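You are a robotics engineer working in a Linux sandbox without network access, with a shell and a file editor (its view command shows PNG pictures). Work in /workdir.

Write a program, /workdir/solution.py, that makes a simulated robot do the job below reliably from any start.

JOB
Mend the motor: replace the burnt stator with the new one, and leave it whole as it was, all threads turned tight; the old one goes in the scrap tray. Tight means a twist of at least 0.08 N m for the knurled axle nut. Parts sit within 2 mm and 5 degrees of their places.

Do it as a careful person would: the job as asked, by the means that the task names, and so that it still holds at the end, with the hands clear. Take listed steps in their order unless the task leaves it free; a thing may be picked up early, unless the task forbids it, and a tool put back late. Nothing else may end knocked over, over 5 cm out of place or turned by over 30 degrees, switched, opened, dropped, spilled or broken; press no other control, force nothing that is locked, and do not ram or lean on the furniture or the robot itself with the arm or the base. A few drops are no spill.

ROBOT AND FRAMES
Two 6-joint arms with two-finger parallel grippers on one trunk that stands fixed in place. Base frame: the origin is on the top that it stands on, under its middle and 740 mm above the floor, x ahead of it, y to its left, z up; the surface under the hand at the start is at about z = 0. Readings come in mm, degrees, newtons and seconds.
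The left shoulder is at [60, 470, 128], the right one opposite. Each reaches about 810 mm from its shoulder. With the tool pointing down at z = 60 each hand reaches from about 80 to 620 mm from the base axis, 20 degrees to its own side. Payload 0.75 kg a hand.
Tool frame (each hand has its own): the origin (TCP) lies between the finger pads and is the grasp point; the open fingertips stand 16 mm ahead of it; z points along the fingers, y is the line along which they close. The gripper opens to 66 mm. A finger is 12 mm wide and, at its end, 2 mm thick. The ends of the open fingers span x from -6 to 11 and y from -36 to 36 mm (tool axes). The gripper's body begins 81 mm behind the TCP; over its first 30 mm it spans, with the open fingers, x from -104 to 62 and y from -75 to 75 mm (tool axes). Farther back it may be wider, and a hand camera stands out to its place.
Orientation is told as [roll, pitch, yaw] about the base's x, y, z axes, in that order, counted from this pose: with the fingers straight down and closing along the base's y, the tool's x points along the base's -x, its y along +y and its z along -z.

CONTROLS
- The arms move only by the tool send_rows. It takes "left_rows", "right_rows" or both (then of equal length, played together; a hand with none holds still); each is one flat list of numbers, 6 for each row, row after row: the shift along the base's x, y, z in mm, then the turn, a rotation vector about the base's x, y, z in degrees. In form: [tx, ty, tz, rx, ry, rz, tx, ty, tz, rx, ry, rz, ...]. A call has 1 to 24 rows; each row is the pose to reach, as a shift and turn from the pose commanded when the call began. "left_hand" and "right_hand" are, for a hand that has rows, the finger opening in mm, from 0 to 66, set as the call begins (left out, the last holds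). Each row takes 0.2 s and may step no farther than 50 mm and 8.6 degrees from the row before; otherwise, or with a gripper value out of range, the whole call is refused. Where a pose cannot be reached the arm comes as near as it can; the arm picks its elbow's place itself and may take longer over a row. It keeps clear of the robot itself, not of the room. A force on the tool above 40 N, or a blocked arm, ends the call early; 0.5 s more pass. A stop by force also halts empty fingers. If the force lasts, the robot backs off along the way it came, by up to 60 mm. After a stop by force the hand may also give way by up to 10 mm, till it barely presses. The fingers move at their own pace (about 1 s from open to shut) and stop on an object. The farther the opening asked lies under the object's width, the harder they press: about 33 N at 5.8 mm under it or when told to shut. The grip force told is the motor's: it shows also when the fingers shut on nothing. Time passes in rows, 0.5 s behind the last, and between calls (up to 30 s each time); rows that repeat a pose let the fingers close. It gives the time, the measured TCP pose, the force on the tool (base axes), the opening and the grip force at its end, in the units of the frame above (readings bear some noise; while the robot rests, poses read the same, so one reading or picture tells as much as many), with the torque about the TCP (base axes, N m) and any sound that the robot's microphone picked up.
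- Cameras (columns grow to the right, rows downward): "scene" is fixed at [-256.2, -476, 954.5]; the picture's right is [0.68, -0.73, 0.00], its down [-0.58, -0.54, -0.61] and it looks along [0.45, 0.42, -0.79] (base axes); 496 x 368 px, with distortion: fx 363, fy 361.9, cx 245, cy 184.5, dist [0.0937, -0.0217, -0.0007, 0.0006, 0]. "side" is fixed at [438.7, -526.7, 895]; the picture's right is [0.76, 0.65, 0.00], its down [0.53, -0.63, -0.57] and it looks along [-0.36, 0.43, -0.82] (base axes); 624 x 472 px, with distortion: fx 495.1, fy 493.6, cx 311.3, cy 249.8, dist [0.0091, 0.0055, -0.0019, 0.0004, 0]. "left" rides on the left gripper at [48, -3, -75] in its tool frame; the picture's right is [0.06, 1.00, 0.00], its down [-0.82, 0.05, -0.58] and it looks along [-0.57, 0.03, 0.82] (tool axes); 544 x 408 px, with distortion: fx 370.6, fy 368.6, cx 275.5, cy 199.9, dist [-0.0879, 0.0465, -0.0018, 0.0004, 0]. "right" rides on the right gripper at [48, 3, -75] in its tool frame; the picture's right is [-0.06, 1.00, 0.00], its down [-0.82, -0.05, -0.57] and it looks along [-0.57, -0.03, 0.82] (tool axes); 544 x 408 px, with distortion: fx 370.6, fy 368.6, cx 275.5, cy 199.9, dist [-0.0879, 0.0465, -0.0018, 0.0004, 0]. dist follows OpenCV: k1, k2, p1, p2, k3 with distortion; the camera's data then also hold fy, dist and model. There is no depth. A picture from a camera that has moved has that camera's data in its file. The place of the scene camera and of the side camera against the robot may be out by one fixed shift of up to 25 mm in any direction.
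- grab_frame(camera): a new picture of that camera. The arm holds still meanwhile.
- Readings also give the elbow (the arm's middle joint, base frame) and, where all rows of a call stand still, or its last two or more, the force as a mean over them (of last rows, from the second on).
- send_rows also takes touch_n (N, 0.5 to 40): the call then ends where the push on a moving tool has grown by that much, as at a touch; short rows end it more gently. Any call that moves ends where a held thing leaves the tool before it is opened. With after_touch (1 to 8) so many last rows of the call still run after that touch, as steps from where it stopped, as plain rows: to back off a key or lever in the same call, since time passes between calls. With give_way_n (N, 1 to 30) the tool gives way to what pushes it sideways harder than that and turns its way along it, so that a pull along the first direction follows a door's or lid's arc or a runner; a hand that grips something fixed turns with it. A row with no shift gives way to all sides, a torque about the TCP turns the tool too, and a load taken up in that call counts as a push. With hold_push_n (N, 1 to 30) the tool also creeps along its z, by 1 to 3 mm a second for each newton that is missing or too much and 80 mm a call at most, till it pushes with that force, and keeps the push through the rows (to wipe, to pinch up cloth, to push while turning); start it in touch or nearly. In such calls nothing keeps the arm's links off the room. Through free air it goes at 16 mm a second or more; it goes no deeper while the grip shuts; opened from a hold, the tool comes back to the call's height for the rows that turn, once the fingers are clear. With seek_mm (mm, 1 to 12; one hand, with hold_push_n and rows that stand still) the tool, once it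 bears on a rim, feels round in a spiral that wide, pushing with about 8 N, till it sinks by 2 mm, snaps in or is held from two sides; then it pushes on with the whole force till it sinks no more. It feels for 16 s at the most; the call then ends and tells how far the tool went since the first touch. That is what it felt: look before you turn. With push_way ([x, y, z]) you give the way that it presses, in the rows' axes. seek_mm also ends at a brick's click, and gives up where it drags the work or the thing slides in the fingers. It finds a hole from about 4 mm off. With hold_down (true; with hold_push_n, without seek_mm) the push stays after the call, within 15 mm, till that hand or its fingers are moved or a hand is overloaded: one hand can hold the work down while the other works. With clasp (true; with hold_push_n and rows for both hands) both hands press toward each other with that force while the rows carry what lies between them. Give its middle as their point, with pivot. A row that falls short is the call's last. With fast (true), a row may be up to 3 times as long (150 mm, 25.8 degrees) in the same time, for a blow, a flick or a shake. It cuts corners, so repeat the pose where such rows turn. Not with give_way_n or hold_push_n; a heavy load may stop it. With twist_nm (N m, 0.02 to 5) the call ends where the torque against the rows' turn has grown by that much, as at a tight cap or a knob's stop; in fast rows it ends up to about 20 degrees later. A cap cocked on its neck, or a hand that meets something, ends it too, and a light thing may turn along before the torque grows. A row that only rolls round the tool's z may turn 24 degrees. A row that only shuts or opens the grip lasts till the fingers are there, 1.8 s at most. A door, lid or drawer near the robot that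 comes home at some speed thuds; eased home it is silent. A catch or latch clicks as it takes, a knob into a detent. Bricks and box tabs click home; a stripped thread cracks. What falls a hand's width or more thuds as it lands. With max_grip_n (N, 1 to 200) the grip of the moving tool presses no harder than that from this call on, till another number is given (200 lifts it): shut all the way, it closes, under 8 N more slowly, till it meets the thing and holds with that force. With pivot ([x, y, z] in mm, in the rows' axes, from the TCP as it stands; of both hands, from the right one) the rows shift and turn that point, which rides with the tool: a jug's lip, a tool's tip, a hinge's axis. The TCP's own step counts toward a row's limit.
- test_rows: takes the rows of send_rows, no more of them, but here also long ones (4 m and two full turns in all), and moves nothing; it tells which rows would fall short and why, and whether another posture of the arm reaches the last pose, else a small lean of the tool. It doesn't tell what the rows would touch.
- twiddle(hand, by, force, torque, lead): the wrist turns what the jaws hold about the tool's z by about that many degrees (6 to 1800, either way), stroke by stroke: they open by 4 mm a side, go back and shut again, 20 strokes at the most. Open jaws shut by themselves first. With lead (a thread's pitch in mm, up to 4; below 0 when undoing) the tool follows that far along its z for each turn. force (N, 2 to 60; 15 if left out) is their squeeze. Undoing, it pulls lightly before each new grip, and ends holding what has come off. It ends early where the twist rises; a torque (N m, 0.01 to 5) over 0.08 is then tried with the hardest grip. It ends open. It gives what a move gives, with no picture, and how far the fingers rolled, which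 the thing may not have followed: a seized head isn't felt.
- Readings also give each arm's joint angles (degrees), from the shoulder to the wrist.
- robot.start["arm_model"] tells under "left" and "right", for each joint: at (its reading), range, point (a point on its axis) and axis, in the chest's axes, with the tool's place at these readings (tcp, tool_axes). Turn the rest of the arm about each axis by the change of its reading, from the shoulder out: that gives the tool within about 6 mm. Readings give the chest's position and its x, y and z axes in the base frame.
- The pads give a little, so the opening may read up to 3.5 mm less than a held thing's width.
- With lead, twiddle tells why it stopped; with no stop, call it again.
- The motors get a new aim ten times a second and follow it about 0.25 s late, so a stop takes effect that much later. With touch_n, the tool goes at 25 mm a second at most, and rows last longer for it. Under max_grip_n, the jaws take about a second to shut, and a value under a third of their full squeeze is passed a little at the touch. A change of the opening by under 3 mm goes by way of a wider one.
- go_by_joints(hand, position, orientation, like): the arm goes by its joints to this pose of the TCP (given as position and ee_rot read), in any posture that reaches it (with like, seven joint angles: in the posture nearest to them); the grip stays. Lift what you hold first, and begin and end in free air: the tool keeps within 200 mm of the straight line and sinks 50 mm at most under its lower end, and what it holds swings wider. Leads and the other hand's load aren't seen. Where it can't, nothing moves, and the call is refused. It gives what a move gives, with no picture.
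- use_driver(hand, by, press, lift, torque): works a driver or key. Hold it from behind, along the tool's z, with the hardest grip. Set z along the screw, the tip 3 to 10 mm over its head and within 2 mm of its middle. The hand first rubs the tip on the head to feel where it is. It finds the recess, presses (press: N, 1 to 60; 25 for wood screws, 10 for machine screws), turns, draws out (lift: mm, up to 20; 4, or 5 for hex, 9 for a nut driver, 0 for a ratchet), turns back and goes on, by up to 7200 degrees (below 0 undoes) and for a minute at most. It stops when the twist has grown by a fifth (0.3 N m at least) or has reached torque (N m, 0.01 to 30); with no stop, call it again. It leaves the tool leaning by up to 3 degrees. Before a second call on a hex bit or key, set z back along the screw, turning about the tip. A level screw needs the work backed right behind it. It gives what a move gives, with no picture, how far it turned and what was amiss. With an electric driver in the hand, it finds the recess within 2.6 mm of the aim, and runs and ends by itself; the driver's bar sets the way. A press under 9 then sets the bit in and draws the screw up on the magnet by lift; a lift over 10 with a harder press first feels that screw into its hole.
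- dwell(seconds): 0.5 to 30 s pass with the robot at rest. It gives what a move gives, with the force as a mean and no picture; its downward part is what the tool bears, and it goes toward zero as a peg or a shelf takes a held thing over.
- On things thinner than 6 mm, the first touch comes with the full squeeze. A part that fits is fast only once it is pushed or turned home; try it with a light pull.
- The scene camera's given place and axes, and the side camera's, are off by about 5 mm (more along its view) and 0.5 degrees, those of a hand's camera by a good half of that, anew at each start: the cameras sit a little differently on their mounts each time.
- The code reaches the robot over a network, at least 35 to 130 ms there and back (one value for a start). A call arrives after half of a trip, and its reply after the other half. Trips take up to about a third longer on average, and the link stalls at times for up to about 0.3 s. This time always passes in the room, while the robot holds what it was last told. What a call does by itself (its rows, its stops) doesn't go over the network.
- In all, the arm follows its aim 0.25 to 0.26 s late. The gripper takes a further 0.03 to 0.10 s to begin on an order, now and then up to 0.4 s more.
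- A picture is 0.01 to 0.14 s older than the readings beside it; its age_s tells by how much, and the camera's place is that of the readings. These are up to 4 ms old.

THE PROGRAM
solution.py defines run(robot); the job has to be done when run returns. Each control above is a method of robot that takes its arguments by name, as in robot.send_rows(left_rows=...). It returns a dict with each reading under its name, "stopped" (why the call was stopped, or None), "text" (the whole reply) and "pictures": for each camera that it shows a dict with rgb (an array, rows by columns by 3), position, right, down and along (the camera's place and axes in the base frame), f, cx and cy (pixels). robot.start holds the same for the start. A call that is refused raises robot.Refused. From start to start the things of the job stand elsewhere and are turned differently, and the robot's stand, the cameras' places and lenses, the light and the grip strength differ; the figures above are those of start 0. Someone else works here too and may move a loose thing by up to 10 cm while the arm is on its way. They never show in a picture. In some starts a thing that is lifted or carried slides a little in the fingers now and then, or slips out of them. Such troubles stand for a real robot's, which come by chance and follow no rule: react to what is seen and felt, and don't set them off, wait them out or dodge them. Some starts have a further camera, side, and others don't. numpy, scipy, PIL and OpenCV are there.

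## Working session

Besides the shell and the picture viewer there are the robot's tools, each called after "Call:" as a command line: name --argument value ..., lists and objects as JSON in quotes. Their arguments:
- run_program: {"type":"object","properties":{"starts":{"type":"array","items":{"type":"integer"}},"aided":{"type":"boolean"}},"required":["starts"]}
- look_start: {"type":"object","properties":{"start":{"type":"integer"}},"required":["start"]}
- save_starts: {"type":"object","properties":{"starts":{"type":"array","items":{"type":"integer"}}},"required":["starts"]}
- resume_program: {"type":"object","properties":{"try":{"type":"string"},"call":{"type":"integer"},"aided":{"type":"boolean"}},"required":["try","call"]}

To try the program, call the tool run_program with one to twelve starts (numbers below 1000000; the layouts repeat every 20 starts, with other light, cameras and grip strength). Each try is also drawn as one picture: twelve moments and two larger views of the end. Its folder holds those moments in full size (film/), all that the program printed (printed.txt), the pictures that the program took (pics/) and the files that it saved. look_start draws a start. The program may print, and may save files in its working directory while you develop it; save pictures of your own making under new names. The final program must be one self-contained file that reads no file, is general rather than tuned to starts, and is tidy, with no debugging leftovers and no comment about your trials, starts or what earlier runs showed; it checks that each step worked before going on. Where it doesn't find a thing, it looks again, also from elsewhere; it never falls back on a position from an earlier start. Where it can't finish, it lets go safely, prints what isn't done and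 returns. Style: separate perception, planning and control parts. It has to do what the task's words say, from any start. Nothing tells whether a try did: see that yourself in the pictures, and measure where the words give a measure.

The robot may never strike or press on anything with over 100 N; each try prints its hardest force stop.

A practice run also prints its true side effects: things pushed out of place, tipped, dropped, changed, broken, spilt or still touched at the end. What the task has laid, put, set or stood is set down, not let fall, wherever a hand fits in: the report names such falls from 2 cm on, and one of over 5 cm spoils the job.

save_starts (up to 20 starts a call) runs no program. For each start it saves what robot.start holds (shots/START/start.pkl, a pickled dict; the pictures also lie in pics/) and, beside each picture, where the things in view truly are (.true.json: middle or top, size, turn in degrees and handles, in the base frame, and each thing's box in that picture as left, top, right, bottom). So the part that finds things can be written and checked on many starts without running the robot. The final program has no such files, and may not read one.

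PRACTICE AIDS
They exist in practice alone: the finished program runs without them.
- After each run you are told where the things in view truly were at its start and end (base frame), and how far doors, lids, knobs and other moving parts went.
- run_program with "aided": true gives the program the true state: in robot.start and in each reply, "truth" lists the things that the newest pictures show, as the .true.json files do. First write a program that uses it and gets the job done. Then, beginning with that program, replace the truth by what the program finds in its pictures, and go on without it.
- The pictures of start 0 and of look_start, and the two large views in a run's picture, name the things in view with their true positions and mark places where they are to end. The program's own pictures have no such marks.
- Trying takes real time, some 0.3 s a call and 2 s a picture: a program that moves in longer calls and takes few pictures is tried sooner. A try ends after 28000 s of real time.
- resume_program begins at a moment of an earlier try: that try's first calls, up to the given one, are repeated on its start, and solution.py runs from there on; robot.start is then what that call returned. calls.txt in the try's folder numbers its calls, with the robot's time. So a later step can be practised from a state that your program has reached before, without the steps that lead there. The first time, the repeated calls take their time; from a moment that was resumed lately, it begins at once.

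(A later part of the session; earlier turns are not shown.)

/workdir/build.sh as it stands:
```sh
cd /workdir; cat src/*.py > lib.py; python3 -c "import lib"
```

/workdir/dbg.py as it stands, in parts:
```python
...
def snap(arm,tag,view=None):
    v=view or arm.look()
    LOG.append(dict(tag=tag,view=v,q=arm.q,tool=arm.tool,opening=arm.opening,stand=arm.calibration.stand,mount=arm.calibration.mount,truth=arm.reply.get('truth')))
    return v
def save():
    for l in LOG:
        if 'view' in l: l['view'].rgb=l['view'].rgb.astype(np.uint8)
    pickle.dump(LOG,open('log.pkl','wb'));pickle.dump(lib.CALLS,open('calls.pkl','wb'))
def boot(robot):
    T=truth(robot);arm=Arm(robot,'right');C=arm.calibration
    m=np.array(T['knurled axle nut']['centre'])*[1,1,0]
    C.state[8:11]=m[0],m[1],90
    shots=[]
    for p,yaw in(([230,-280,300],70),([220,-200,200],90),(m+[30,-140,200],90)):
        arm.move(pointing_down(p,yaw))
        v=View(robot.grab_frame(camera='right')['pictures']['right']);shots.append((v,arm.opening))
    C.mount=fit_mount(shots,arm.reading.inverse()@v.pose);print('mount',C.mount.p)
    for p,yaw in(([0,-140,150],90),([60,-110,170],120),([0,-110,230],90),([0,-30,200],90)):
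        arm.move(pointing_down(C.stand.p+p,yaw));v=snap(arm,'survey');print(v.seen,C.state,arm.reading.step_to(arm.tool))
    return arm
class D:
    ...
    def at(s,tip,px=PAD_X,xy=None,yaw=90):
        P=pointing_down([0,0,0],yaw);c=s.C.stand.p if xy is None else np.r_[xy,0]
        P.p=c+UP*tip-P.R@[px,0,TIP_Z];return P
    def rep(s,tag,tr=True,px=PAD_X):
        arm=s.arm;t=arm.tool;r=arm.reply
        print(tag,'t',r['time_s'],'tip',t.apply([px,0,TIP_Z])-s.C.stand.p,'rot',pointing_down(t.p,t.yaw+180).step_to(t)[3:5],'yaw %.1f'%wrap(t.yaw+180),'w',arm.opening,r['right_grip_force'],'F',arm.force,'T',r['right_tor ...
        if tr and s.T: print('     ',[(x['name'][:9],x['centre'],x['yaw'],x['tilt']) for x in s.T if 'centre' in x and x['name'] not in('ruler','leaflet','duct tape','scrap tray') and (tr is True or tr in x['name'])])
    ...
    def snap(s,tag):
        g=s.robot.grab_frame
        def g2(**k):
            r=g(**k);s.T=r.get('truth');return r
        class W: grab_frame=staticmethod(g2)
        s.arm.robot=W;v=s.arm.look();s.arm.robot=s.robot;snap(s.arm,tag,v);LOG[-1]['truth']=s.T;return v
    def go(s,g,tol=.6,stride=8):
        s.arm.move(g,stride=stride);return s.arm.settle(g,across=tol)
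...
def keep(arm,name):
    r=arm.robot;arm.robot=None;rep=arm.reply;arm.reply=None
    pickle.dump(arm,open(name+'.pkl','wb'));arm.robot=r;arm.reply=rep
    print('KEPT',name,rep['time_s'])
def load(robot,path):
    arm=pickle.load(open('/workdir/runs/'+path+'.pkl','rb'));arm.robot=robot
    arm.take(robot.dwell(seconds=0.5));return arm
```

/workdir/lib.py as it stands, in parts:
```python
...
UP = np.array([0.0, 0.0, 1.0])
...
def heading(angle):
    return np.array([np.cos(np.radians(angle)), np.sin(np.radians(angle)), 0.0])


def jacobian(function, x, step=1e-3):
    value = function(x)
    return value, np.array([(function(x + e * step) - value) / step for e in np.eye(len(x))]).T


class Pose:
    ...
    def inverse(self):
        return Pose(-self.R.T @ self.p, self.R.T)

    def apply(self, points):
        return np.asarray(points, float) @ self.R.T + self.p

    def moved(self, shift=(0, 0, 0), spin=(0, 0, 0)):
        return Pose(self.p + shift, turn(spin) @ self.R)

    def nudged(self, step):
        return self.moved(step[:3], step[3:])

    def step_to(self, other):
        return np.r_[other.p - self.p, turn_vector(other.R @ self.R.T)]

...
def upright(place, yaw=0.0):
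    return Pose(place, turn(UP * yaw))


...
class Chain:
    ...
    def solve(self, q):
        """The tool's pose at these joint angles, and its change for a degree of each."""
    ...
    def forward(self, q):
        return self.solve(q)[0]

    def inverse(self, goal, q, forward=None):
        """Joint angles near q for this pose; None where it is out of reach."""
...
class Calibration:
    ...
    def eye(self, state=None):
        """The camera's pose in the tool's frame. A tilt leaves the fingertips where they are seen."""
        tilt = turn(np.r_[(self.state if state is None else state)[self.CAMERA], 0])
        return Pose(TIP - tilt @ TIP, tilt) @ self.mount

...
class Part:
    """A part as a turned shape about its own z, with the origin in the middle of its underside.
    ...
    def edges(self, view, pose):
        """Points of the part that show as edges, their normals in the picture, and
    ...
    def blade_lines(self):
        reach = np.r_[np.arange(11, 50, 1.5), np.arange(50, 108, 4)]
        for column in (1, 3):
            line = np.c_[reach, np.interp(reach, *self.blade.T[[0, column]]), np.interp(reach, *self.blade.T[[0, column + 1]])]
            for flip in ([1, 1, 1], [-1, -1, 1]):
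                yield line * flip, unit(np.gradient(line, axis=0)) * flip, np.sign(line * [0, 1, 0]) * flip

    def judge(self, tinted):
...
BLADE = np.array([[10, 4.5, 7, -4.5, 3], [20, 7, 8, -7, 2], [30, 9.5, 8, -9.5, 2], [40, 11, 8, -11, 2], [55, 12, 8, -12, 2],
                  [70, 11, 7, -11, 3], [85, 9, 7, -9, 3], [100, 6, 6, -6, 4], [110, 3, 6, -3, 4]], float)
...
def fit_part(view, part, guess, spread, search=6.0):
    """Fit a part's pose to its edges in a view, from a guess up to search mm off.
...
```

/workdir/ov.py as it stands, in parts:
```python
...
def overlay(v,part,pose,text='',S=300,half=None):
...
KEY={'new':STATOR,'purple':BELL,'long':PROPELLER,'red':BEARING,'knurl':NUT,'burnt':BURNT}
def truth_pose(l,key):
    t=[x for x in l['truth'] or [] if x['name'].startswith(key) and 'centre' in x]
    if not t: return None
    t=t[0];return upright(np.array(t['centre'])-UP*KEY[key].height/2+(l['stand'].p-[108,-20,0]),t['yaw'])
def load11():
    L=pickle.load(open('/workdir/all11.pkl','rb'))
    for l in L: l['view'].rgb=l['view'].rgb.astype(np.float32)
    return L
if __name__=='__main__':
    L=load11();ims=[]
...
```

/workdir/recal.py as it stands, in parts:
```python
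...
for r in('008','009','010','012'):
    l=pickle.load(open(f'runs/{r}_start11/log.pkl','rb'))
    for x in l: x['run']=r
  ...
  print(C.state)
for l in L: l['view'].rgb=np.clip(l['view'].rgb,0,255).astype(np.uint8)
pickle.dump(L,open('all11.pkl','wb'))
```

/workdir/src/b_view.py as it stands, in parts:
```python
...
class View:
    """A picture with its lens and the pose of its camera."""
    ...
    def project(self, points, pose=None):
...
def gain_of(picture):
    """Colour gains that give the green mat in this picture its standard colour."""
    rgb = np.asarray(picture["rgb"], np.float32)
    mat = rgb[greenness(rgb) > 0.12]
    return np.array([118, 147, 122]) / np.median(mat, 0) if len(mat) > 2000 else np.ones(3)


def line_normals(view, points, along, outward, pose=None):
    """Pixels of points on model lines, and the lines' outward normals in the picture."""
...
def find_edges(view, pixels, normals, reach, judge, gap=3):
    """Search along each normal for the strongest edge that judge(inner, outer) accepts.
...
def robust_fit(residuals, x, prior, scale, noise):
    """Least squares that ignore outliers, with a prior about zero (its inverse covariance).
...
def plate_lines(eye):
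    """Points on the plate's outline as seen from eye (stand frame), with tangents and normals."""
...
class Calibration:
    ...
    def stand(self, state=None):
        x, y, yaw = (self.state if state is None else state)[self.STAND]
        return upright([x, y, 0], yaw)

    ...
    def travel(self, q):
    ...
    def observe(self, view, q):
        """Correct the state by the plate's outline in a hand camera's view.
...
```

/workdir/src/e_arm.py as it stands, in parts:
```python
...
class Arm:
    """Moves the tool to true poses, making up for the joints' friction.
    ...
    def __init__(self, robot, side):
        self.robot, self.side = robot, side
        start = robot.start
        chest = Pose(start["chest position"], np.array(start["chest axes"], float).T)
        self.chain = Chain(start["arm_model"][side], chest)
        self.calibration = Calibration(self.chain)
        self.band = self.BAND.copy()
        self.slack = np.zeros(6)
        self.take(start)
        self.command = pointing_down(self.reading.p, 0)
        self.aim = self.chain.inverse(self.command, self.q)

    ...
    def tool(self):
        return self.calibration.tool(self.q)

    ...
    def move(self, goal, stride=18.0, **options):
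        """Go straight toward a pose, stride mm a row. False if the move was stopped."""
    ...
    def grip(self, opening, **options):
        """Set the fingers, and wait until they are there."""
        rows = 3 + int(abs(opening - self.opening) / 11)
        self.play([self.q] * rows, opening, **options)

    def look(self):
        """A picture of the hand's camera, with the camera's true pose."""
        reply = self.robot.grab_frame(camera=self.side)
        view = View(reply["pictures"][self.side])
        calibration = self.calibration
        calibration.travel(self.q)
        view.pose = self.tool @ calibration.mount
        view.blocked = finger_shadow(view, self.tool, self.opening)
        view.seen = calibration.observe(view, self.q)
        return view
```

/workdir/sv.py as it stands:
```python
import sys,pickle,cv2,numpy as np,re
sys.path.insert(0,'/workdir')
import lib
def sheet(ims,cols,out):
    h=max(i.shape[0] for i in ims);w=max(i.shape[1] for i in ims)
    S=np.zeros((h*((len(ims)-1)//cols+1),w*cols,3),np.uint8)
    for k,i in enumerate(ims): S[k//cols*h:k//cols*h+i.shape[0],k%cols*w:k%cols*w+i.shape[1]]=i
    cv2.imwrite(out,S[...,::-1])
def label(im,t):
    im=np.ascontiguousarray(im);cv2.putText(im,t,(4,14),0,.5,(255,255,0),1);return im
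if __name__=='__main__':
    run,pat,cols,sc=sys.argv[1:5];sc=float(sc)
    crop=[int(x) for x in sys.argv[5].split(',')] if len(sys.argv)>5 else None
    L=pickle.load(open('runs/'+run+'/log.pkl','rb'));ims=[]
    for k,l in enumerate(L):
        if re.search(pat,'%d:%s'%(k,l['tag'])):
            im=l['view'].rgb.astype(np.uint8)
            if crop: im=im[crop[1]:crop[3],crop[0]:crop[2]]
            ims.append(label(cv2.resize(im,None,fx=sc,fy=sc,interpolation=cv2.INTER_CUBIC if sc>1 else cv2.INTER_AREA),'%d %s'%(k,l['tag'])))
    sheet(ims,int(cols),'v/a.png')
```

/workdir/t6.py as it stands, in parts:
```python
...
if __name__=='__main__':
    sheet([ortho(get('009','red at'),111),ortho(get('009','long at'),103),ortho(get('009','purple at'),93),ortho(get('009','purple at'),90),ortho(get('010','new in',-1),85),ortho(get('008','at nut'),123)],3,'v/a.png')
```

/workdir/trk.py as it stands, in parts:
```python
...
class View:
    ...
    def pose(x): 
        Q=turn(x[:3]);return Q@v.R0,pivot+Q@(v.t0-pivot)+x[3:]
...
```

```bash
cd /workdir; cat > bund.py <<'E'
from ov import *
from scipy.optimize import least_squares
import scipy.sparse as sp
around=np.array([heading(a) for a in np.arange(0,360,5)])
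def make(key,d):
    if key=='red': return Part('b',is_red,0,0,[(d[0],d[1]),(d[0],8-d[2]),(d[0]-d[2],8)],[(d[3],8,-1)],plain=False)
    if key=='purple': return Part('b',is_purple,0,0,[(d[0],0),(d[0],d[1]),(d[2],d[3])],[(d[4],26,-1),(d[5],26,0)],plain=False)
    if key=='new': return Part('b',is_copper,0,0,[(d[0],d[1]),(d[0],d[6]),(d[2],d[3])],[(d[2],d[3],1),(d[4],d[7],-1),(d[5],d[8],0)],plain=False)
    if key=='knurl': return Part('b',is_pale,0,0,[(d[0],0),(d[0],12),(d[1],14),(d[2],16),(d[3],19),(d[4],22),(d[5],24),(.5,25)],plain=False)
    if key=='long':
        B=BLADE.copy();B[:,1:]=d[2:].reshape(-1,4);return Part('b',is_pale,0,0,[(d[0],0),(d[0],10)],[(d[0],10,0),(d[1],10,0)],plain=False,blade=B)
def skin(part): return np.concatenate([around*r+UP*z for r,z in part.profile])
def rest(part): return np.concatenate([np.zeros((0,3))]+[around*r+UP*z for r,z,_ in part.rings]+([l[0] for l in part.blade_lines()] if part.blade is not None else []))
D0={'red':[8.6,.4,.7,5.95],'purple':[18.7,20,17,23,7.8,2.8],'new':[15.2,2.5,14,18,8.4,6.4,16,18.5,18.5],'knurl':[8.7,7.9,7.6,6.8,5,3],'long':np.r_[7.9,2.7,BLADE[:,1:].ravel()]}
TAGS={'red':['red over','red at','no nut','red done','red left','red high','red above'],
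 'purple':['purple over','purple at','no prop','purple done','purple left','purple high','purple above'],
 'new':['new done','new high','new above','new at'],'knurl':['over nut','at nut','knurl left','knurl high','knurl above','knurl at'],
 'long':['long over','long at','no bearing','long done','no nut','long left','long high','long above','tw','s']}
def bundle(key,V,d0):
    d0=np.array(d0,float);nd=len(d0);x=np.r_[d0,np.zeros(6*len(V))]
    S=np.concatenate([[1,1,s,.2,.2,1 if key=='long' else .01] for _,_,s in V])
    for i,(v,p,s) in enumerate(V): x[nd+6*i:nd+6*i+6]=p.step_to(fit_part(v,make(key,d0),p,[3,3,.2,0,0,3*(key=='long')],4)[0])
    for reach in(6,4,3,2,2):
        part=make(key,x[:nd]);obs=[]
        for i,(v,p,s) in enumerate(V):
            p=p.nudged(x[nd+6*i:nd+6*i+6]);P,n,t=part.edges(v,p);px=v.project(p.apply(P));f,e=find_edges(v,px,n,reach,part.judge(t),gap=2)
            A=np.r_[skin(part),rest(part)];idx=np.argmin(np.linalg.norm(P[:,None]-A,axis=2),1);obs.append((idx[f],e[f],n[f]))
        def res(x):
            part=make(key,x[:nd]);A=np.r_[skin(part),rest(part)]
            r=[((v.project(p.nudged(x[nd+6*i:nd+6*i+6]).apply(A[idx]))-e)*n).sum(1) for i,((v,p,s),(idx,e,n)) in enumerate(zip(V,obs))]
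            return np.concatenate(r)
        pr=np.diag(1/np.r_[np.full(nd,1.5),S]**2);z0=np.r_[d0,np.zeros(len(S))]
        y,_,r=robust_fit(lambda y:res(y+z0),x-z0,pr,max(reach/2.5,.8),1.);x=y+z0
    print(key,len(V),'dims',x[:nd] if key!='long' else (x[:2],x[2:nd].reshape(-1,4)),'med',np.median(np.abs(r)),np.mean(np.abs(r)<1))
    print(x[nd:].reshape(-1,6)[:,:3].T)
    return x[:nd]
if __name__=='__main__':
  L=load11()
  for key in sys.argv[1:]:
    V=[]
    for k,l in enumerate(L):
        if l['tag'] in TAGS[key]+[key+' held',key+' aim'] and l['truth'] and (l['tag'] not in('tw','s') or k%9==0):
            g=truth_pose(l,key)
            if g is not None: V.append((l['view'],g,.5 if l['opening']<2*KEY[key].radius else .15))
    bundle(key,V,D0[key])
E
time python3 bund.py red purple new knurl long
```

```text
red 13 dims [8.72 0.74 0.93 5.93] med 0.1407342282220795 0.9562251279135873
[[-0.4  -0.41 -0.35 -0.39 -1.03 -0.29 -0.2  -0.41 -0.48 -1.7  -1.14 -0.96 -0.23]
 [-1.24 -0.86 -0.59 -0.97 -1.13 -1.1  -1.03 -1.18 -1.25 -0.75  0.02 -0.46 -0.81]
 [-0.   -0.01 -0.01 -0.11  0.18  0.03  0.03  0.03 -0.06 -0.57 -0.71 -0.24  0.02]]
purple 13 dims [18.21 17.74 17.67 22.69  7.8   2.75] med 0.2992010681269018 0.8276689324270292
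[[-0.48 -0.45 -0.5  -0.47 -0.56 -1.23 -1.46 -1.3  -1.35 -1.66 -0.79 -0.75 -0.45]
 [-1.64 -0.95 -0.61 -1.48 -1.14 -0.85 -1.11 -1.19 -1.12 -0.21 -0.55 -0.98 -1.19]
 [-0.09 -0.03 -0.02 -0.14  0.09  0.06  0.04  0.09  0.15 -1.17 -2.03 -1.52 -0.01]]
new 6 dims [14.72  1.49 14.37 16.77  8.58  6.5  15.02 17.28 17.86] med 0.29437091091409345 0.8466711499663753
[[-0.93 -1.   -1.09 -1.32 -0.38 -0.3 ]
 [-0.97 -0.89 -0.98 -0.95 -1.29 -0.88]
 [-0.03 -0.03 -0.03  0.24  0.1   0.01]]
knurl 9 dims [8.65 7.9  7.76 6.36 5.   3.  ] med 0.3516822930064899 0.7943262411347518
[[-0.51 -0.54  0.02  0.4  -0.   -0.39 -0.67 -1.97 -0.17]
 [-0.66 -3.78  0.35  0.14  0.31  0.17  0.18  0.34 -0.6 ]
 [-0.   -0.03 -0.59  0.01  0.02  0.03  0.01 -0.19 -0.19]]
long 21 dims (array([7.85, 2.66]), array([[  4.44,   7.87,  -5.07,   2.02],
       [  6.34,   8.75,  -7.71,   1.84],
       [  9.3 ,   8.72, -10.84,   1.81],
       [ 11.01,   8.99, -12.35,   1.79],
       [ 10.92,   7.53, -10.95,   2.63],
       [  9.63,   7.04,  -8.87,   3.21],
       [  7.62,   6.36,  -6.52,   3.87],
       [  5.24,   5.34,  -4.74,   4.24],
       [  2.4 ,   5.61,  -3.43,   4.06]])) med 0.3223047599509012 0.7943636363636364
[[ 2.09  2.23  1.78 -0.36 -0.33 -0.48 -0.5  -0.47 -0.36  0.04 -1.04 -1.38 -1.01 -0.52 -1.71 -0.73 -0.54 -0.3  -0.91 -4.17 -2.22]
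 [-3.23  0.79  1.03 -1.12 -1.32 -0.74 -0.3  -0.26 -0.66 -1.31 -0.49 -0.94 -0.52 -0.98 -0.93 -0.73 -1.02 -1.   -1.96 -2.    0.26]
 [-0.03 -0.06 -0.05  0.01 -0.01  0.01 -0.01 -0.01 -0.19  0.55  0.04  0.03  0.06  0.11 -0.64 -1.24 -1.13  0.01 -0.04 -0.03 -0.04]]
real	0m17.275s
user	0m23.453s
sys	0m0.955s
```

```bash
cd /workdir; python3 - <<'E'
s=open('src/e_arm.py').read()
s=s.replace('view = View(reply["pictures"][self.side])','view = View(reply["pictures"][self.side], self.gain)').replace('self.tool @ calibration.mount','self.tool @ calibration.eye()')
s=s.replace('''        self.band = self.BAND.copy()
''','''        self.gain = gain_of(start["pictures"][side])
        self.band = self.BAND.copy()
''')
open('src/e_arm.py','w').write(s)
s=open('dbg.py').read()
s=s.replace('C.stand.p','C.stand().p').replace('calibration.stand,','calibration.stand(),').replace('calibration.mount,','calibration.eye(),').replace("l['view'].rgb.astype(np.uint8)","np.clip(l['view'].rgb,0,255).astype(np.uint8)").replace('LOG=[]','LOG=[];PAD_X=2.5')
open('dbg.py','w').write(s)
E
sh build.sh; python3 - <<'E'
import sys; sys.path.insert(0,'/workdir')
from dbg import *
class R: start=pickle.load(open('shots/11/start.pkl','rb'))
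arm=Arm(R,'right');L=pickle.load(open('runs/008_start11/log.pkl','rb'));Cs=pickle.load(open('runs/008_start11/calls.pkl','rb'))
C=arm.calibration;C.mount=L[0]['mount'];C.state[8:11]=108,-20,90
for l in L[:6]+L[-2:]:
    v=l['view'];v.rgb=v.rgb.astype(np.float32);C.travel(l['q']);C.observe(v,l['q'])
arm.aim=Cs[-1][1];arm.command=arm.chain.forward(arm.aim)
keep(arm,'runs/008_start11/end')
arm.aim=pickle.load(open('runs/012_start11/calls.pkl','rb'))[-1][1];arm.command=arm.chain.forward(arm.aim)
keep(arm,'runs/012_start11/end')
E
tail -1 runs/012_start11/calls.txt
cat > solution.py <<'E'
import sys,time; sys.path.insert(0,'/workdir')
from dbg import *
def run(robot):
    whole=robot.start['time_s']>700
    arm=load(robot,'012_start11/end' if whole else '008_start11/end');C=arm.calibration;d=D(robot,arm)
    def orbit(tag,xy=None,tips=(143,)):
        arm.grip(66)
        for tip in tips:
          for yaw in(10,50,90,130,170):
            arm.move(d.at(tip,xy=xy,yaw=yaw));d.snap(tag)
        arm.move(d.at(tip,xy=xy))
    def park(tag,xy,tip,opening,yaw=90):
        arm.move(d.at(170,xy=xy,yaw=yaw));d.snap(tag+' held')
        d.go(d.at(tip+4,xy=xy,yaw=yaw),1.5)
        arm.move(d.at(tip-1.5,xy=xy,yaw=yaw),stride=2)
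        arm.grip(opening);arm.move(d.at(tip+30,xy=xy,yaw=yaw),stride=8)
        if tag!='burnt': orbit(tag+' table',xy,(35,))
        arm.move(d.at(170,xy=xy,yaw=yaw))
    def take(tag,tip,opening):
        arm.move(d.at(160));orbit(tag+' axle',tips=(128,) )
        arm.grip(opening)
        d.go(d.at(tip));d.snap(tag+' axle')
        arm.grip(0,max_grip_n=200);d.snap(tag+' grip');d.rep(tag+' grip',tag)
        arm.move(d.at(tip+50),stride=3)
        arm.move(d.at(170))
    if whole:
        arm.move(arm.tool.moved(UP*35),stride=6);orbit('knurl axle',tips=(143,190));save();return
    park('knurl',(0,-280),126.5-116.8,30)
    take('red',104.5,30);park('red',(230,-100),1.5,30)
    take('long',94.5,36);park('long',(260,-290),1.5,36)
    take('purple',76,52);park('purple',(180,-260),9,52)
    take('burnt',72,45);park('burnt',(73,-202),10,45)
    arm.move(d.at(170,xy=(198,-161)));orbit('new table',(198,-161),(40,));arm.move(d.at(170,xy=(198,-161)))
    arm.move(d.at(160));orbit('bare',tips=(128,));keep(arm,'k')
    save()
E
```

```text
KEPT runs/008_start11/end 0.0
KEPT runs/012_start11/end 0.0
641 756.8 s send_rows
```

Call:
resume_program --try "008_start11" --call 147 --aided true

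```text
start 11: the program ran to its end; ended at 586 s after 208 calls; force stops 0; side effects: none; picture: runs/013_start11/film.png
truly, at the start (base frame, mm): new stator middle [195.0, -160.0, 10.0], turned -29.0 degrees; purple motor bell middle [108.0, -20.0, 80.0], turned -90.0 degrees; long white propeller middle [108.0, -20.0, 98.0], turned -90.0 degrees; red thrust bearing middle [108.0, -20.0, 107.0], turned -90.0 degrees; knurled axle nut middle [108.0, -20.0, 124.0], turned -90.0 degrees; scrap tray top [73.0, -202.0, 4.0], turned 26.0 degrees; duct tape middle [483.0, 410.0, 24.0], turned -60.0 degrees; ruler middle [513.0, -430.0, 2.0], turned -84.0 degrees; scrap tray middle [73.0, -202.0, 12.0], turned 26.0 degrees
truly, at the end (base frame, mm): purple motor bell middle [178.0, -261.0, 13.0], turned -90.0 degrees; long white propeller middle [260.0, -288.0, 5.0], turned -89.0 degrees; red thrust bearing middle [225.0, -99.0, 4.0], turned -90.0 degrees; knurled axle nut middle [1.0, -280.0, 12.0], turned -168.0 degrees; burnt stator middle [71.0, -201.0, 14.0], turned -90.0 degrees; scrap tray top [73.0, -202.0, 4.0], turned 26.0 degrees; scrap tray middle [73.0, -202.0, 12.0], turned 26.0 degrees; duct tape middle [483.0, 410.0, 24.0], turned -60.0 degrees; leaflet middle [416.0, -23.0, 133.0], turned -82.0 degrees
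red grip t 304.9 tip [ -0.41  -0.06 102.25] rot [-0.3  0.1] yaw 90.1 w 16.8 32.6 F [0.1 3.8 8.5] T [-0.31, -0.05, 0.0] trail [-0.11  0.83  0.18  0.21  0.27 -0.12]  
      [('red thrus', [108.0, -20.0, 107.0], -90.0, 0)]
long grip t 373.5 tip [ 0.17  1.24 96.55] rot [0.11 0.04] yaw 90.0 w 14.5 32.8 F [-0.3  2.   0. ] T [-0.2, -0.05, 0.03] trail [-0.09  0.12 -0.14 -0.01  0.09  0.04]  
      [('long whit', [108.0, -20.0, 98.0], -90.0, 0)]
purple grip t 447.0 tip [-0.58  0.47 76.71] rot [-0.47  0.21] yaw 90.0 w 36.5 33.5 F [-0.3  2.8  3.6] T [-0.04, 0.06, 0.02] trail [ 0.03  0.14  0.46  0.02  0.02 -0.01]  
      [('purple mo', [108.0, -20.0, 80.0], -90.0, 0)]
burnt grip t 519.0 tip [-0.41  0.07 72.37] rot [-0.39  0.05] yaw 89.9 w 29.6 32.9 F [1.5 6.2 2.2] T [-0.07, 0.01, -0.03] trail [ 0.02  0.05  0.39  0.02 -0.08  0.01]  
      [('burnt sta', [108.0, -20.0, 76.0], -90.0, 0)]
KEPT k 585.7
```

Call:
resume_program --try "012_start11" --call 641 --aided true

```text
start 11: the program ran to its end; ended at 794 s after 25 calls; force stops 0; side effects: none; picture: runs/014_start11/film.png
truly, at the start (base frame, mm): new stator middle [195.0, -160.0, 10.0], turned -29.0 degrees; purple motor bell middle [108.0, -20.0, 80.0], turned -90.0 degrees; long white propeller middle [108.0, -20.0, 98.0], turned -90.0 degrees; red thrust bearing middle [108.0, -20.0, 107.0], turned -90.0 degrees; knurled axle nut middle [108.0, -20.0, 124.0], turned -90.0 degrees; scrap tray top [73.0, -202.0, 4.0], turned 26.0 degrees; duct tape middle [483.0, 410.0, 24.0], turned -60.0 degrees; ruler middle [513.0, -430.0, 2.0], turned -84.0 degrees; scrap tray middle [73.0, -202.0, 12.0], turned 26.0 degrees
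truly, at the end (base frame, mm): new stator middle [108.0, -20.0, 76.0], turned -29.0 degrees; purple motor bell middle [108.0, -20.0, 80.0], turned -88.0 degrees; long white propeller middle [108.0, -20.0, 98.0], turned -89.0 degrees; red thrust bearing middle [108.0, -20.0, 107.0], turned -89.0 degrees; knurled axle nut middle [108.0, -20.0, 124.0], turned -169.0 degrees; burnt stator middle [72.0, -205.0, 14.0], turned -90.0 degrees; scrap tray top [73.0, -201.0, 4.0], turned 26.0 degrees; scrap tray middle [73.0, -201.0, 12.0], turned 26.0 degrees; duct tape middle [483.0, 410.0, 24.0], turned -60.0 degrees; leaflet middle [416.0, -23.0, 133.0], turned -82.0 degrees
```

```bash
cd /workdir; cat > bund2.py <<'E'
from bund import *
L=[]
for r in('013','014'): L+=pickle.load(open(f'runs/{r}_start11/log.pkl','rb'))
C=pickle.load(open('runs/013_start11/k.pkl','rb')).calibration
D={'red':[8.72,.74,.93,5.93],'purple':[18.7,19,17.3,22.8,7.9,2.75],'new':[15.2,2.5,14.3,17.5,8.5,6.5,16,18,18],'knurl':[8.7,7.9,7.7,6.8,5,3],
 'long':np.r_[7.9,2.66,np.array([[4.8,8,-4.8,2],[7,8.5,-7,1.8],[10,8.5,-10,1.8],[11.7,8.5,-11.7,1.8],[11,7.5,-11,2.6],[9.2,7,-9.2,3.2],[7,6.3,-7,3.8],[5,5.4,-5,4.2],[3,5.4,-3,4.2]]).ravel()]}
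x=list(C.state[:16]);x0=list(np.r_[np.zeros(8),C.state[8:11],np.zeros(5)]);S=list(C.SPREAD[:16])
def add(v,s):
    i=len(x);x.extend(v);x0.extend(v);S.extend(np.broadcast_to(s,len(v)));return np.arange(i,len(x))
DI={k:add(v,1.5) for k,v in D.items()};PI={};V=[]
TAB={'knurl':(1,-280),'red':(225,-99),'long':(260,-288),'purple':(178,-261),'new':(195,-160)}
for l in L:
    t=l['tag'].split();v=l['view'];v.rgb=v.rgb.astype(np.float32);items=[]
    if t[-1] in('held','grip'): continue
    keys=[] if t[0] in('bare','burnt') else [t[0]]
    if t[-1]=='axle' and t[0] in('red','knurl'): keys.append('long')
    for k in keys:
        name=(k,t[1],t[0]=='knurl')
        if name not in PI:
            if t[1]=='axle': PI[name]=add([0,0,KEY[k].seat,0],[.15,.15,.3,2 if k=='long' else .001])
            else:
                g=upright(np.r_[TAB[k],0]+C.stand().p-[108,-20,0],90);p=C.stand().inverse()@fit_part(v,make(k,D[k]),g,[4,4,.1,0,0,3*(k=='long')],8)[0]
                PI[name]=add([p.p[0],p.p[1],0,p.yaw],[3,3,.3,2 if k=='long' else .001])
        items.append((k,PI[name]))
    V.append((l,add(np.zeros(6),C.SPREAD[16:]),items))
x,x0,S=map(np.array,(x,x0,S))
def cam(x,l,ri):
    s=np.r_[x[:16],x[ri]];return C.stand(s).inverse()@C.tool(l['q'],s)@C.eye(s)
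for reach in(7,5,4,3,2,2,2):
    A=np.diag(1/S**2);b=(x-x0)/S**2;stats={}
    for l,ri,items in V:
        v=l['view'];v.pose=cam(x,l,ri);obs=[]
        ln=plate_lines(v.pose.p);px,n=line_normals(v,*ln);f,e=find_edges(v,px,n,reach,plate_edge,gap=4);pl=(ln[0][f],e[f],n[f])
        for k,pi in items:
            part=make(k,x[DI[k]]);p=upright(x[pi][:3],x[pi][3]);P,n,t=part.edges(v,p);px=v.project(p.apply(P));f,e=find_edges(v,px,n,reach,part.judge(t),gap=2)
            Al=np.r_[skin(part),rest(part)];idx=np.argmin(np.linalg.norm(P[:,None]-Al,axis=2),1);obs.append((k,pi,idx[f],e[f],n[f]))
        I=np.concatenate([np.arange(16),ri]+[np.r_[DI[k],pi] for k,pi in items])
        def res(y):
            z=x.copy();z[I]=y;c=cam(z,l,ri);r=[((v.project(pl[0],c)-pl[1])*pl[2]).sum(1)]
            for k,pi,idx,e,n in obs:
                part=make(k,z[DI[k]]);r.append(((v.project(upright(z[pi][:3],z[pi][3]).apply(np.r_[skin(part),rest(part)][idx]),c)-e)*n).sum(1))
            return np.concatenate(r)
        r,J=jacobian(res,x[I]);w=1/(1+(r/max(reach/2.5,.8))**2)**2/.7**2
        A[np.ix_(I,I)]+=J.T@(J*w[:,None]);b[I]+=J.T@(w*r);stats.setdefault(l['tag'],[]).extend(r)
    x=x-np.linalg.solve(A,b)
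print('state',x[:16]);print('sd',np.sqrt(np.linalg.inv(A).diagonal()[:16]))
for k in DI: print(k,x[DI[k]] if k!='long' else (x[DI[k]][:2],x[DI[k]][2:].reshape(-1,4)))
for k in PI: print(k,x[PI[k]])
print({k:round(float(np.median(np.abs(r))),2) for k,r in stats.items()})
print('remainder sd',np.std([x[ri] for _,ri,_ in V],0))
ims=[]
for k in('new','purple','long','red','knurl'):
    vs=[(l,ri,pi) for l,ri,it in V for kk,pi in it[:1] if kk==k]
    for l,ri,pi in [vs[i] for i in((0,2,3,4) if k=='new' else (0,3,-4,-2))]:
        l['view'].pose=cam(x,l,ri);ims.append(overlay(l['view'],make(k,x[DI[k]]),upright(x[pi][:3],x[pi][3]),l['tag'],S=260))
sheet(ims,4,'v/a.png')
E
time python3 bund2.py
```

```text
state [ -0.04   0.94  -1.96  -1.4    0.85  -0.95  -0.48   1.22 109.82 -19.47  90.19   0.15   0.1    1.37  -0.25   0.29]
sd [0.66 0.28 0.36 0.04 0.12 0.1  0.16 0.41 5.17 0.81 0.66 0.1  0.1  0.56 0.03 0.04]
red [8.72 0.34 0.75 5.98]
purple [18.45 21.2  17.71 23.15  7.92  2.66]
new [14.51  0.38 14.41 17.3   8.6   6.57 17.05 17.32 17.7 ]
knurl [8.73 7.9  7.81 6.67 5.   3.  ]
long (array([7.86, 2.66]), array([[  4.44,   7.87,  -5.1 ,   2.09],
       [  6.31,   8.5 ,  -7.67,   1.68],
       [  9.38,   8.52, -10.84,   1.45],
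       [ 11.1 ,   8.46, -12.37,   1.42],
       [ 11.12,   7.7 , -11.05,   2.17],
       [  9.85,   6.96,  -8.91,   2.88],
       [  7.86,   6.32,  -6.55,   3.56],
       [  5.37,   5.67,  -4.68,   4.  ],
       [  2.85,   5.29,  -3.28,   4.4 ]]))
('knurl', 'table', True) [-257.85  106.47    0.02    0.53]
('red', 'axle', False) [ -0.38   0.2  101.87  -0.  ]
('long', 'axle', False) [-0.08  0.17 92.13  0.24]
('red', 'table', False) [ -79.45 -117.89   -0.      0.53]
('long', 'table', False) [-268.92 -152.13    0.19    0.54]
('purple', 'axle', False) [-0.15  0.07 66.28  0.  ]
('purple', 'table', False) [-240.33  -69.76    0.1     0.53]
('new', 'table', False) [-139.19  -86.51   -0.09    0.53]
('knurl', 'axle', True) [ -0.11   0.18 111.03   0.  ]
('long', 'axle', True) [ 0.15  0.07 92.5   1.33]
{'knurl table': 0.74, 'red axle': 0.2, 'red table': 0.1, 'long axle': 0.24, 'long table': 0.24, 'purple axle': 0.19, 'purple table': 0.22, 'burnt axle': 0.07, 'new table': 0.24, 'bare': 0.07, 'knurl axle': 0.25}
remainder sd [0.3  0.27 0.49 0.09 0.09 0.08]
real	0m23.452s
user	0m38.086s
sys	0m0.387s
```

View /workdir/v/a.png

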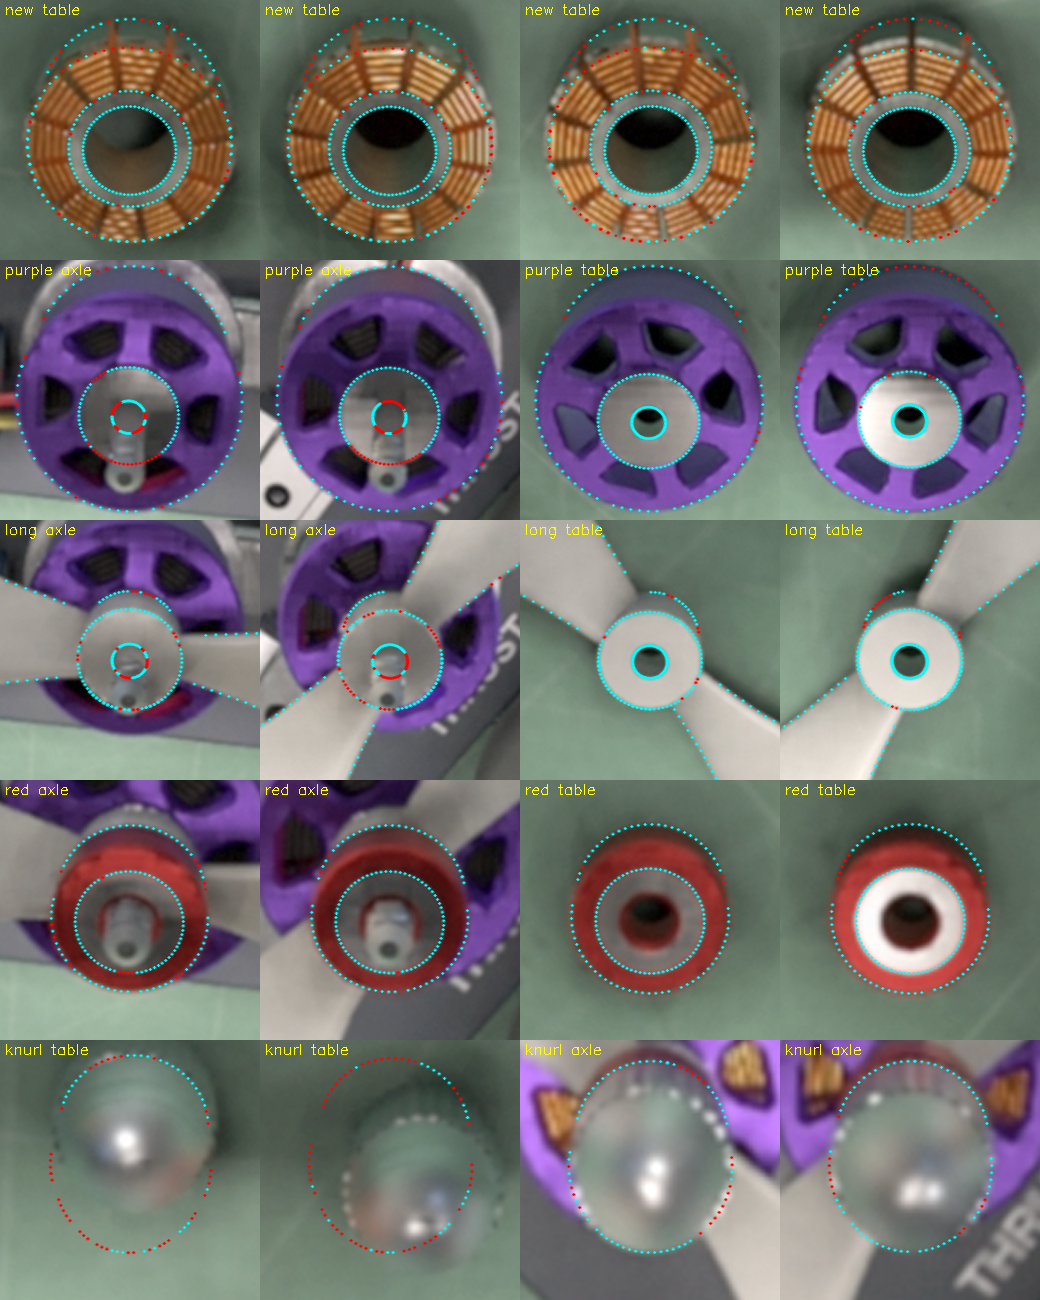

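```bash
cd /workdir && ls && wc -l src/*.py && cat src/a_head.py
```

```text
__pycache__
all11.pkl
ana.py
build.sh
bund.py
bund2.py
dbg.py
dev.py
exp.py
kin.py
lib.py
mont.py
ov.py
pics
plot.py
pr.py
recal.py
runs
shots
solution.py
src
start0
sv.py
t1.py
t10.py
t2.py
t3.py
t4.py
t5.py
t6.py
t7.py
t8.py
t9.py
trk.py
v
  137 src/a_head.py
  283 src/b_view.py
  135 src/c_parts.py
  126 src/e_arm.py
  681 total
"""Replace the burnt stator of the motor on the thrust stand.

Lengths are in mm and angles in degrees, in the robot's base frame.
The file has four parts: geometry, perception, planning and control.
"""
import cv2
import numpy as np
from scipy.ndimage import map_coordinates
from scipy.spatial.transform import Rotation

# =============================================================================
# Geometry
# =============================================================================

UP = np.array([0.0, 0.0, 1.0])
TOOL_DOWN = np.diag([-1.0, 1.0, -1.0])


class Trouble(Exception):
    """A step did not work and cannot be put right."""


def turn(vector):
    return Rotation.from_rotvec(vector, degrees=True).as_matrix()


def turn_vector(matrix):
    return Rotation.from_matrix(matrix).as_rotvec(degrees=True)


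def tool_axes(roll, pitch, yaw):
    return Rotation.from_euler("xyz", [roll, pitch, yaw], degrees=True).as_matrix() @ TOOL_DOWN


def nearest_rotation(matrix):
    u, _, v = np.linalg.svd(matrix)
    return u @ v


def unit(v):
    return v / np.maximum(np.linalg.norm(v, axis=-1, keepdims=True), 1e-9)


def wrap(angle, period=360.0):
    return (angle + period / 2) % period - period / 2


def heading(angle):
    return np.array([np.cos(np.radians(angle)), np.sin(np.radians(angle)), 0.0])


def jacobian(function, x, step=1e-3):
    value = function(x)
    return value, np.array([(function(x + e * step) - value) / step for e in np.eye(len(x))]).T


class Pose:
    """A place p and axes R (as columns)."""

    def __init__(self, p=(0, 0, 0), R=np.eye(3)):
        self.p, self.R = np.array(p, float), np.array(R, float)

    def __matmul__(self, other):
        return Pose(self.p + self.R @ other.p, self.R @ other.R)

    def inverse(self):
        return Pose(-self.R.T @ self.p, self.R.T)

    def apply(self, points):
        return np.asarray(points, float) @ self.R.T + self.p

    def moved(self, shift=(0, 0, 0), spin=(0, 0, 0)):
        return Pose(self.p + shift, turn(spin) @ self.R)

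    def nudged(self, step):
        return self.moved(step[:3], step[3:])

    def step_to(self, other):
        return np.r_[other.p - self.p, turn_vector(other.R @ self.R.T)]

    def at_height(self, z):
        return Pose([self.p[0], self.p[1], z], self.R)

    @property
    def yaw(self):
        """Direction of the x axis, seen from above."""
        return np.degrees(np.arctan2(self.R[1, 0], self.R[0, 0]))

    @property
    def lean(self):
        """Angle between the z axis and the plumb line."""
        return np.degrees(np.arccos(min(abs(self.R[2, 2]), 1.0)))


def upright(place, yaw=0.0):
    return Pose(place, turn(UP * yaw))


def pointing_down(place, yaw):
    return Pose(place, tool_axes(0, 0, yaw))


class Chain:
    """Kinematics of one arm, from the arm model that the robot gives."""

    JOINTS = [0, 1, 3, 4, 5, 6]

    def __init__(self, model, chest):
        self.zero = np.array(model["at"], float)[self.JOINTS]
        self.range = np.array(model["range"], float)[self.JOINTS]
        self.points = chest.apply(np.array(model["point"], float)[self.JOINTS])
        self.axes = unit(np.array(model["axis"], float)[self.JOINTS]) @ chest.R.T
        self.tool = chest @ Pose(model["tcp"], nearest_rotation(np.array(model["tool_axes"]).T))

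    def solve(self, q):
        """The tool's pose at these joint angles, and its change for a degree of each."""
        R, t = np.eye(3), np.zeros(3)
        axes, points = np.empty((6, 3)), np.empty((6, 3))
        for i, Q in enumerate(turn(self.axes * (q - self.zero)[:, None])):
            axes[i], points[i] = R @ self.axes[i], R @ self.points[i] + t
            R, t = R @ Q, t + R @ (self.points[i] - Q @ self.points[i])
        pose = Pose(t, R) @ self.tool
        return pose, np.r_[np.radians(np.cross(axes, pose.p - points).T), axes.T]

    def forward(self, q):
        return self.solve(q)[0]

    def inverse(self, goal, q, forward=None):
        """Joint angles near q for this pose; None where it is out of reach."""
        for _ in range(40):
            pose, J = self.solve(q)
            error = (forward(q) if forward else pose).step_to(goal)
            if np.abs(error).max() < 0.005:
                return q
            step = np.linalg.lstsq(J, error, rcond=None)[0]
            q = q + step * min(1.0, 20 / np.abs(step).max())
        return None
```

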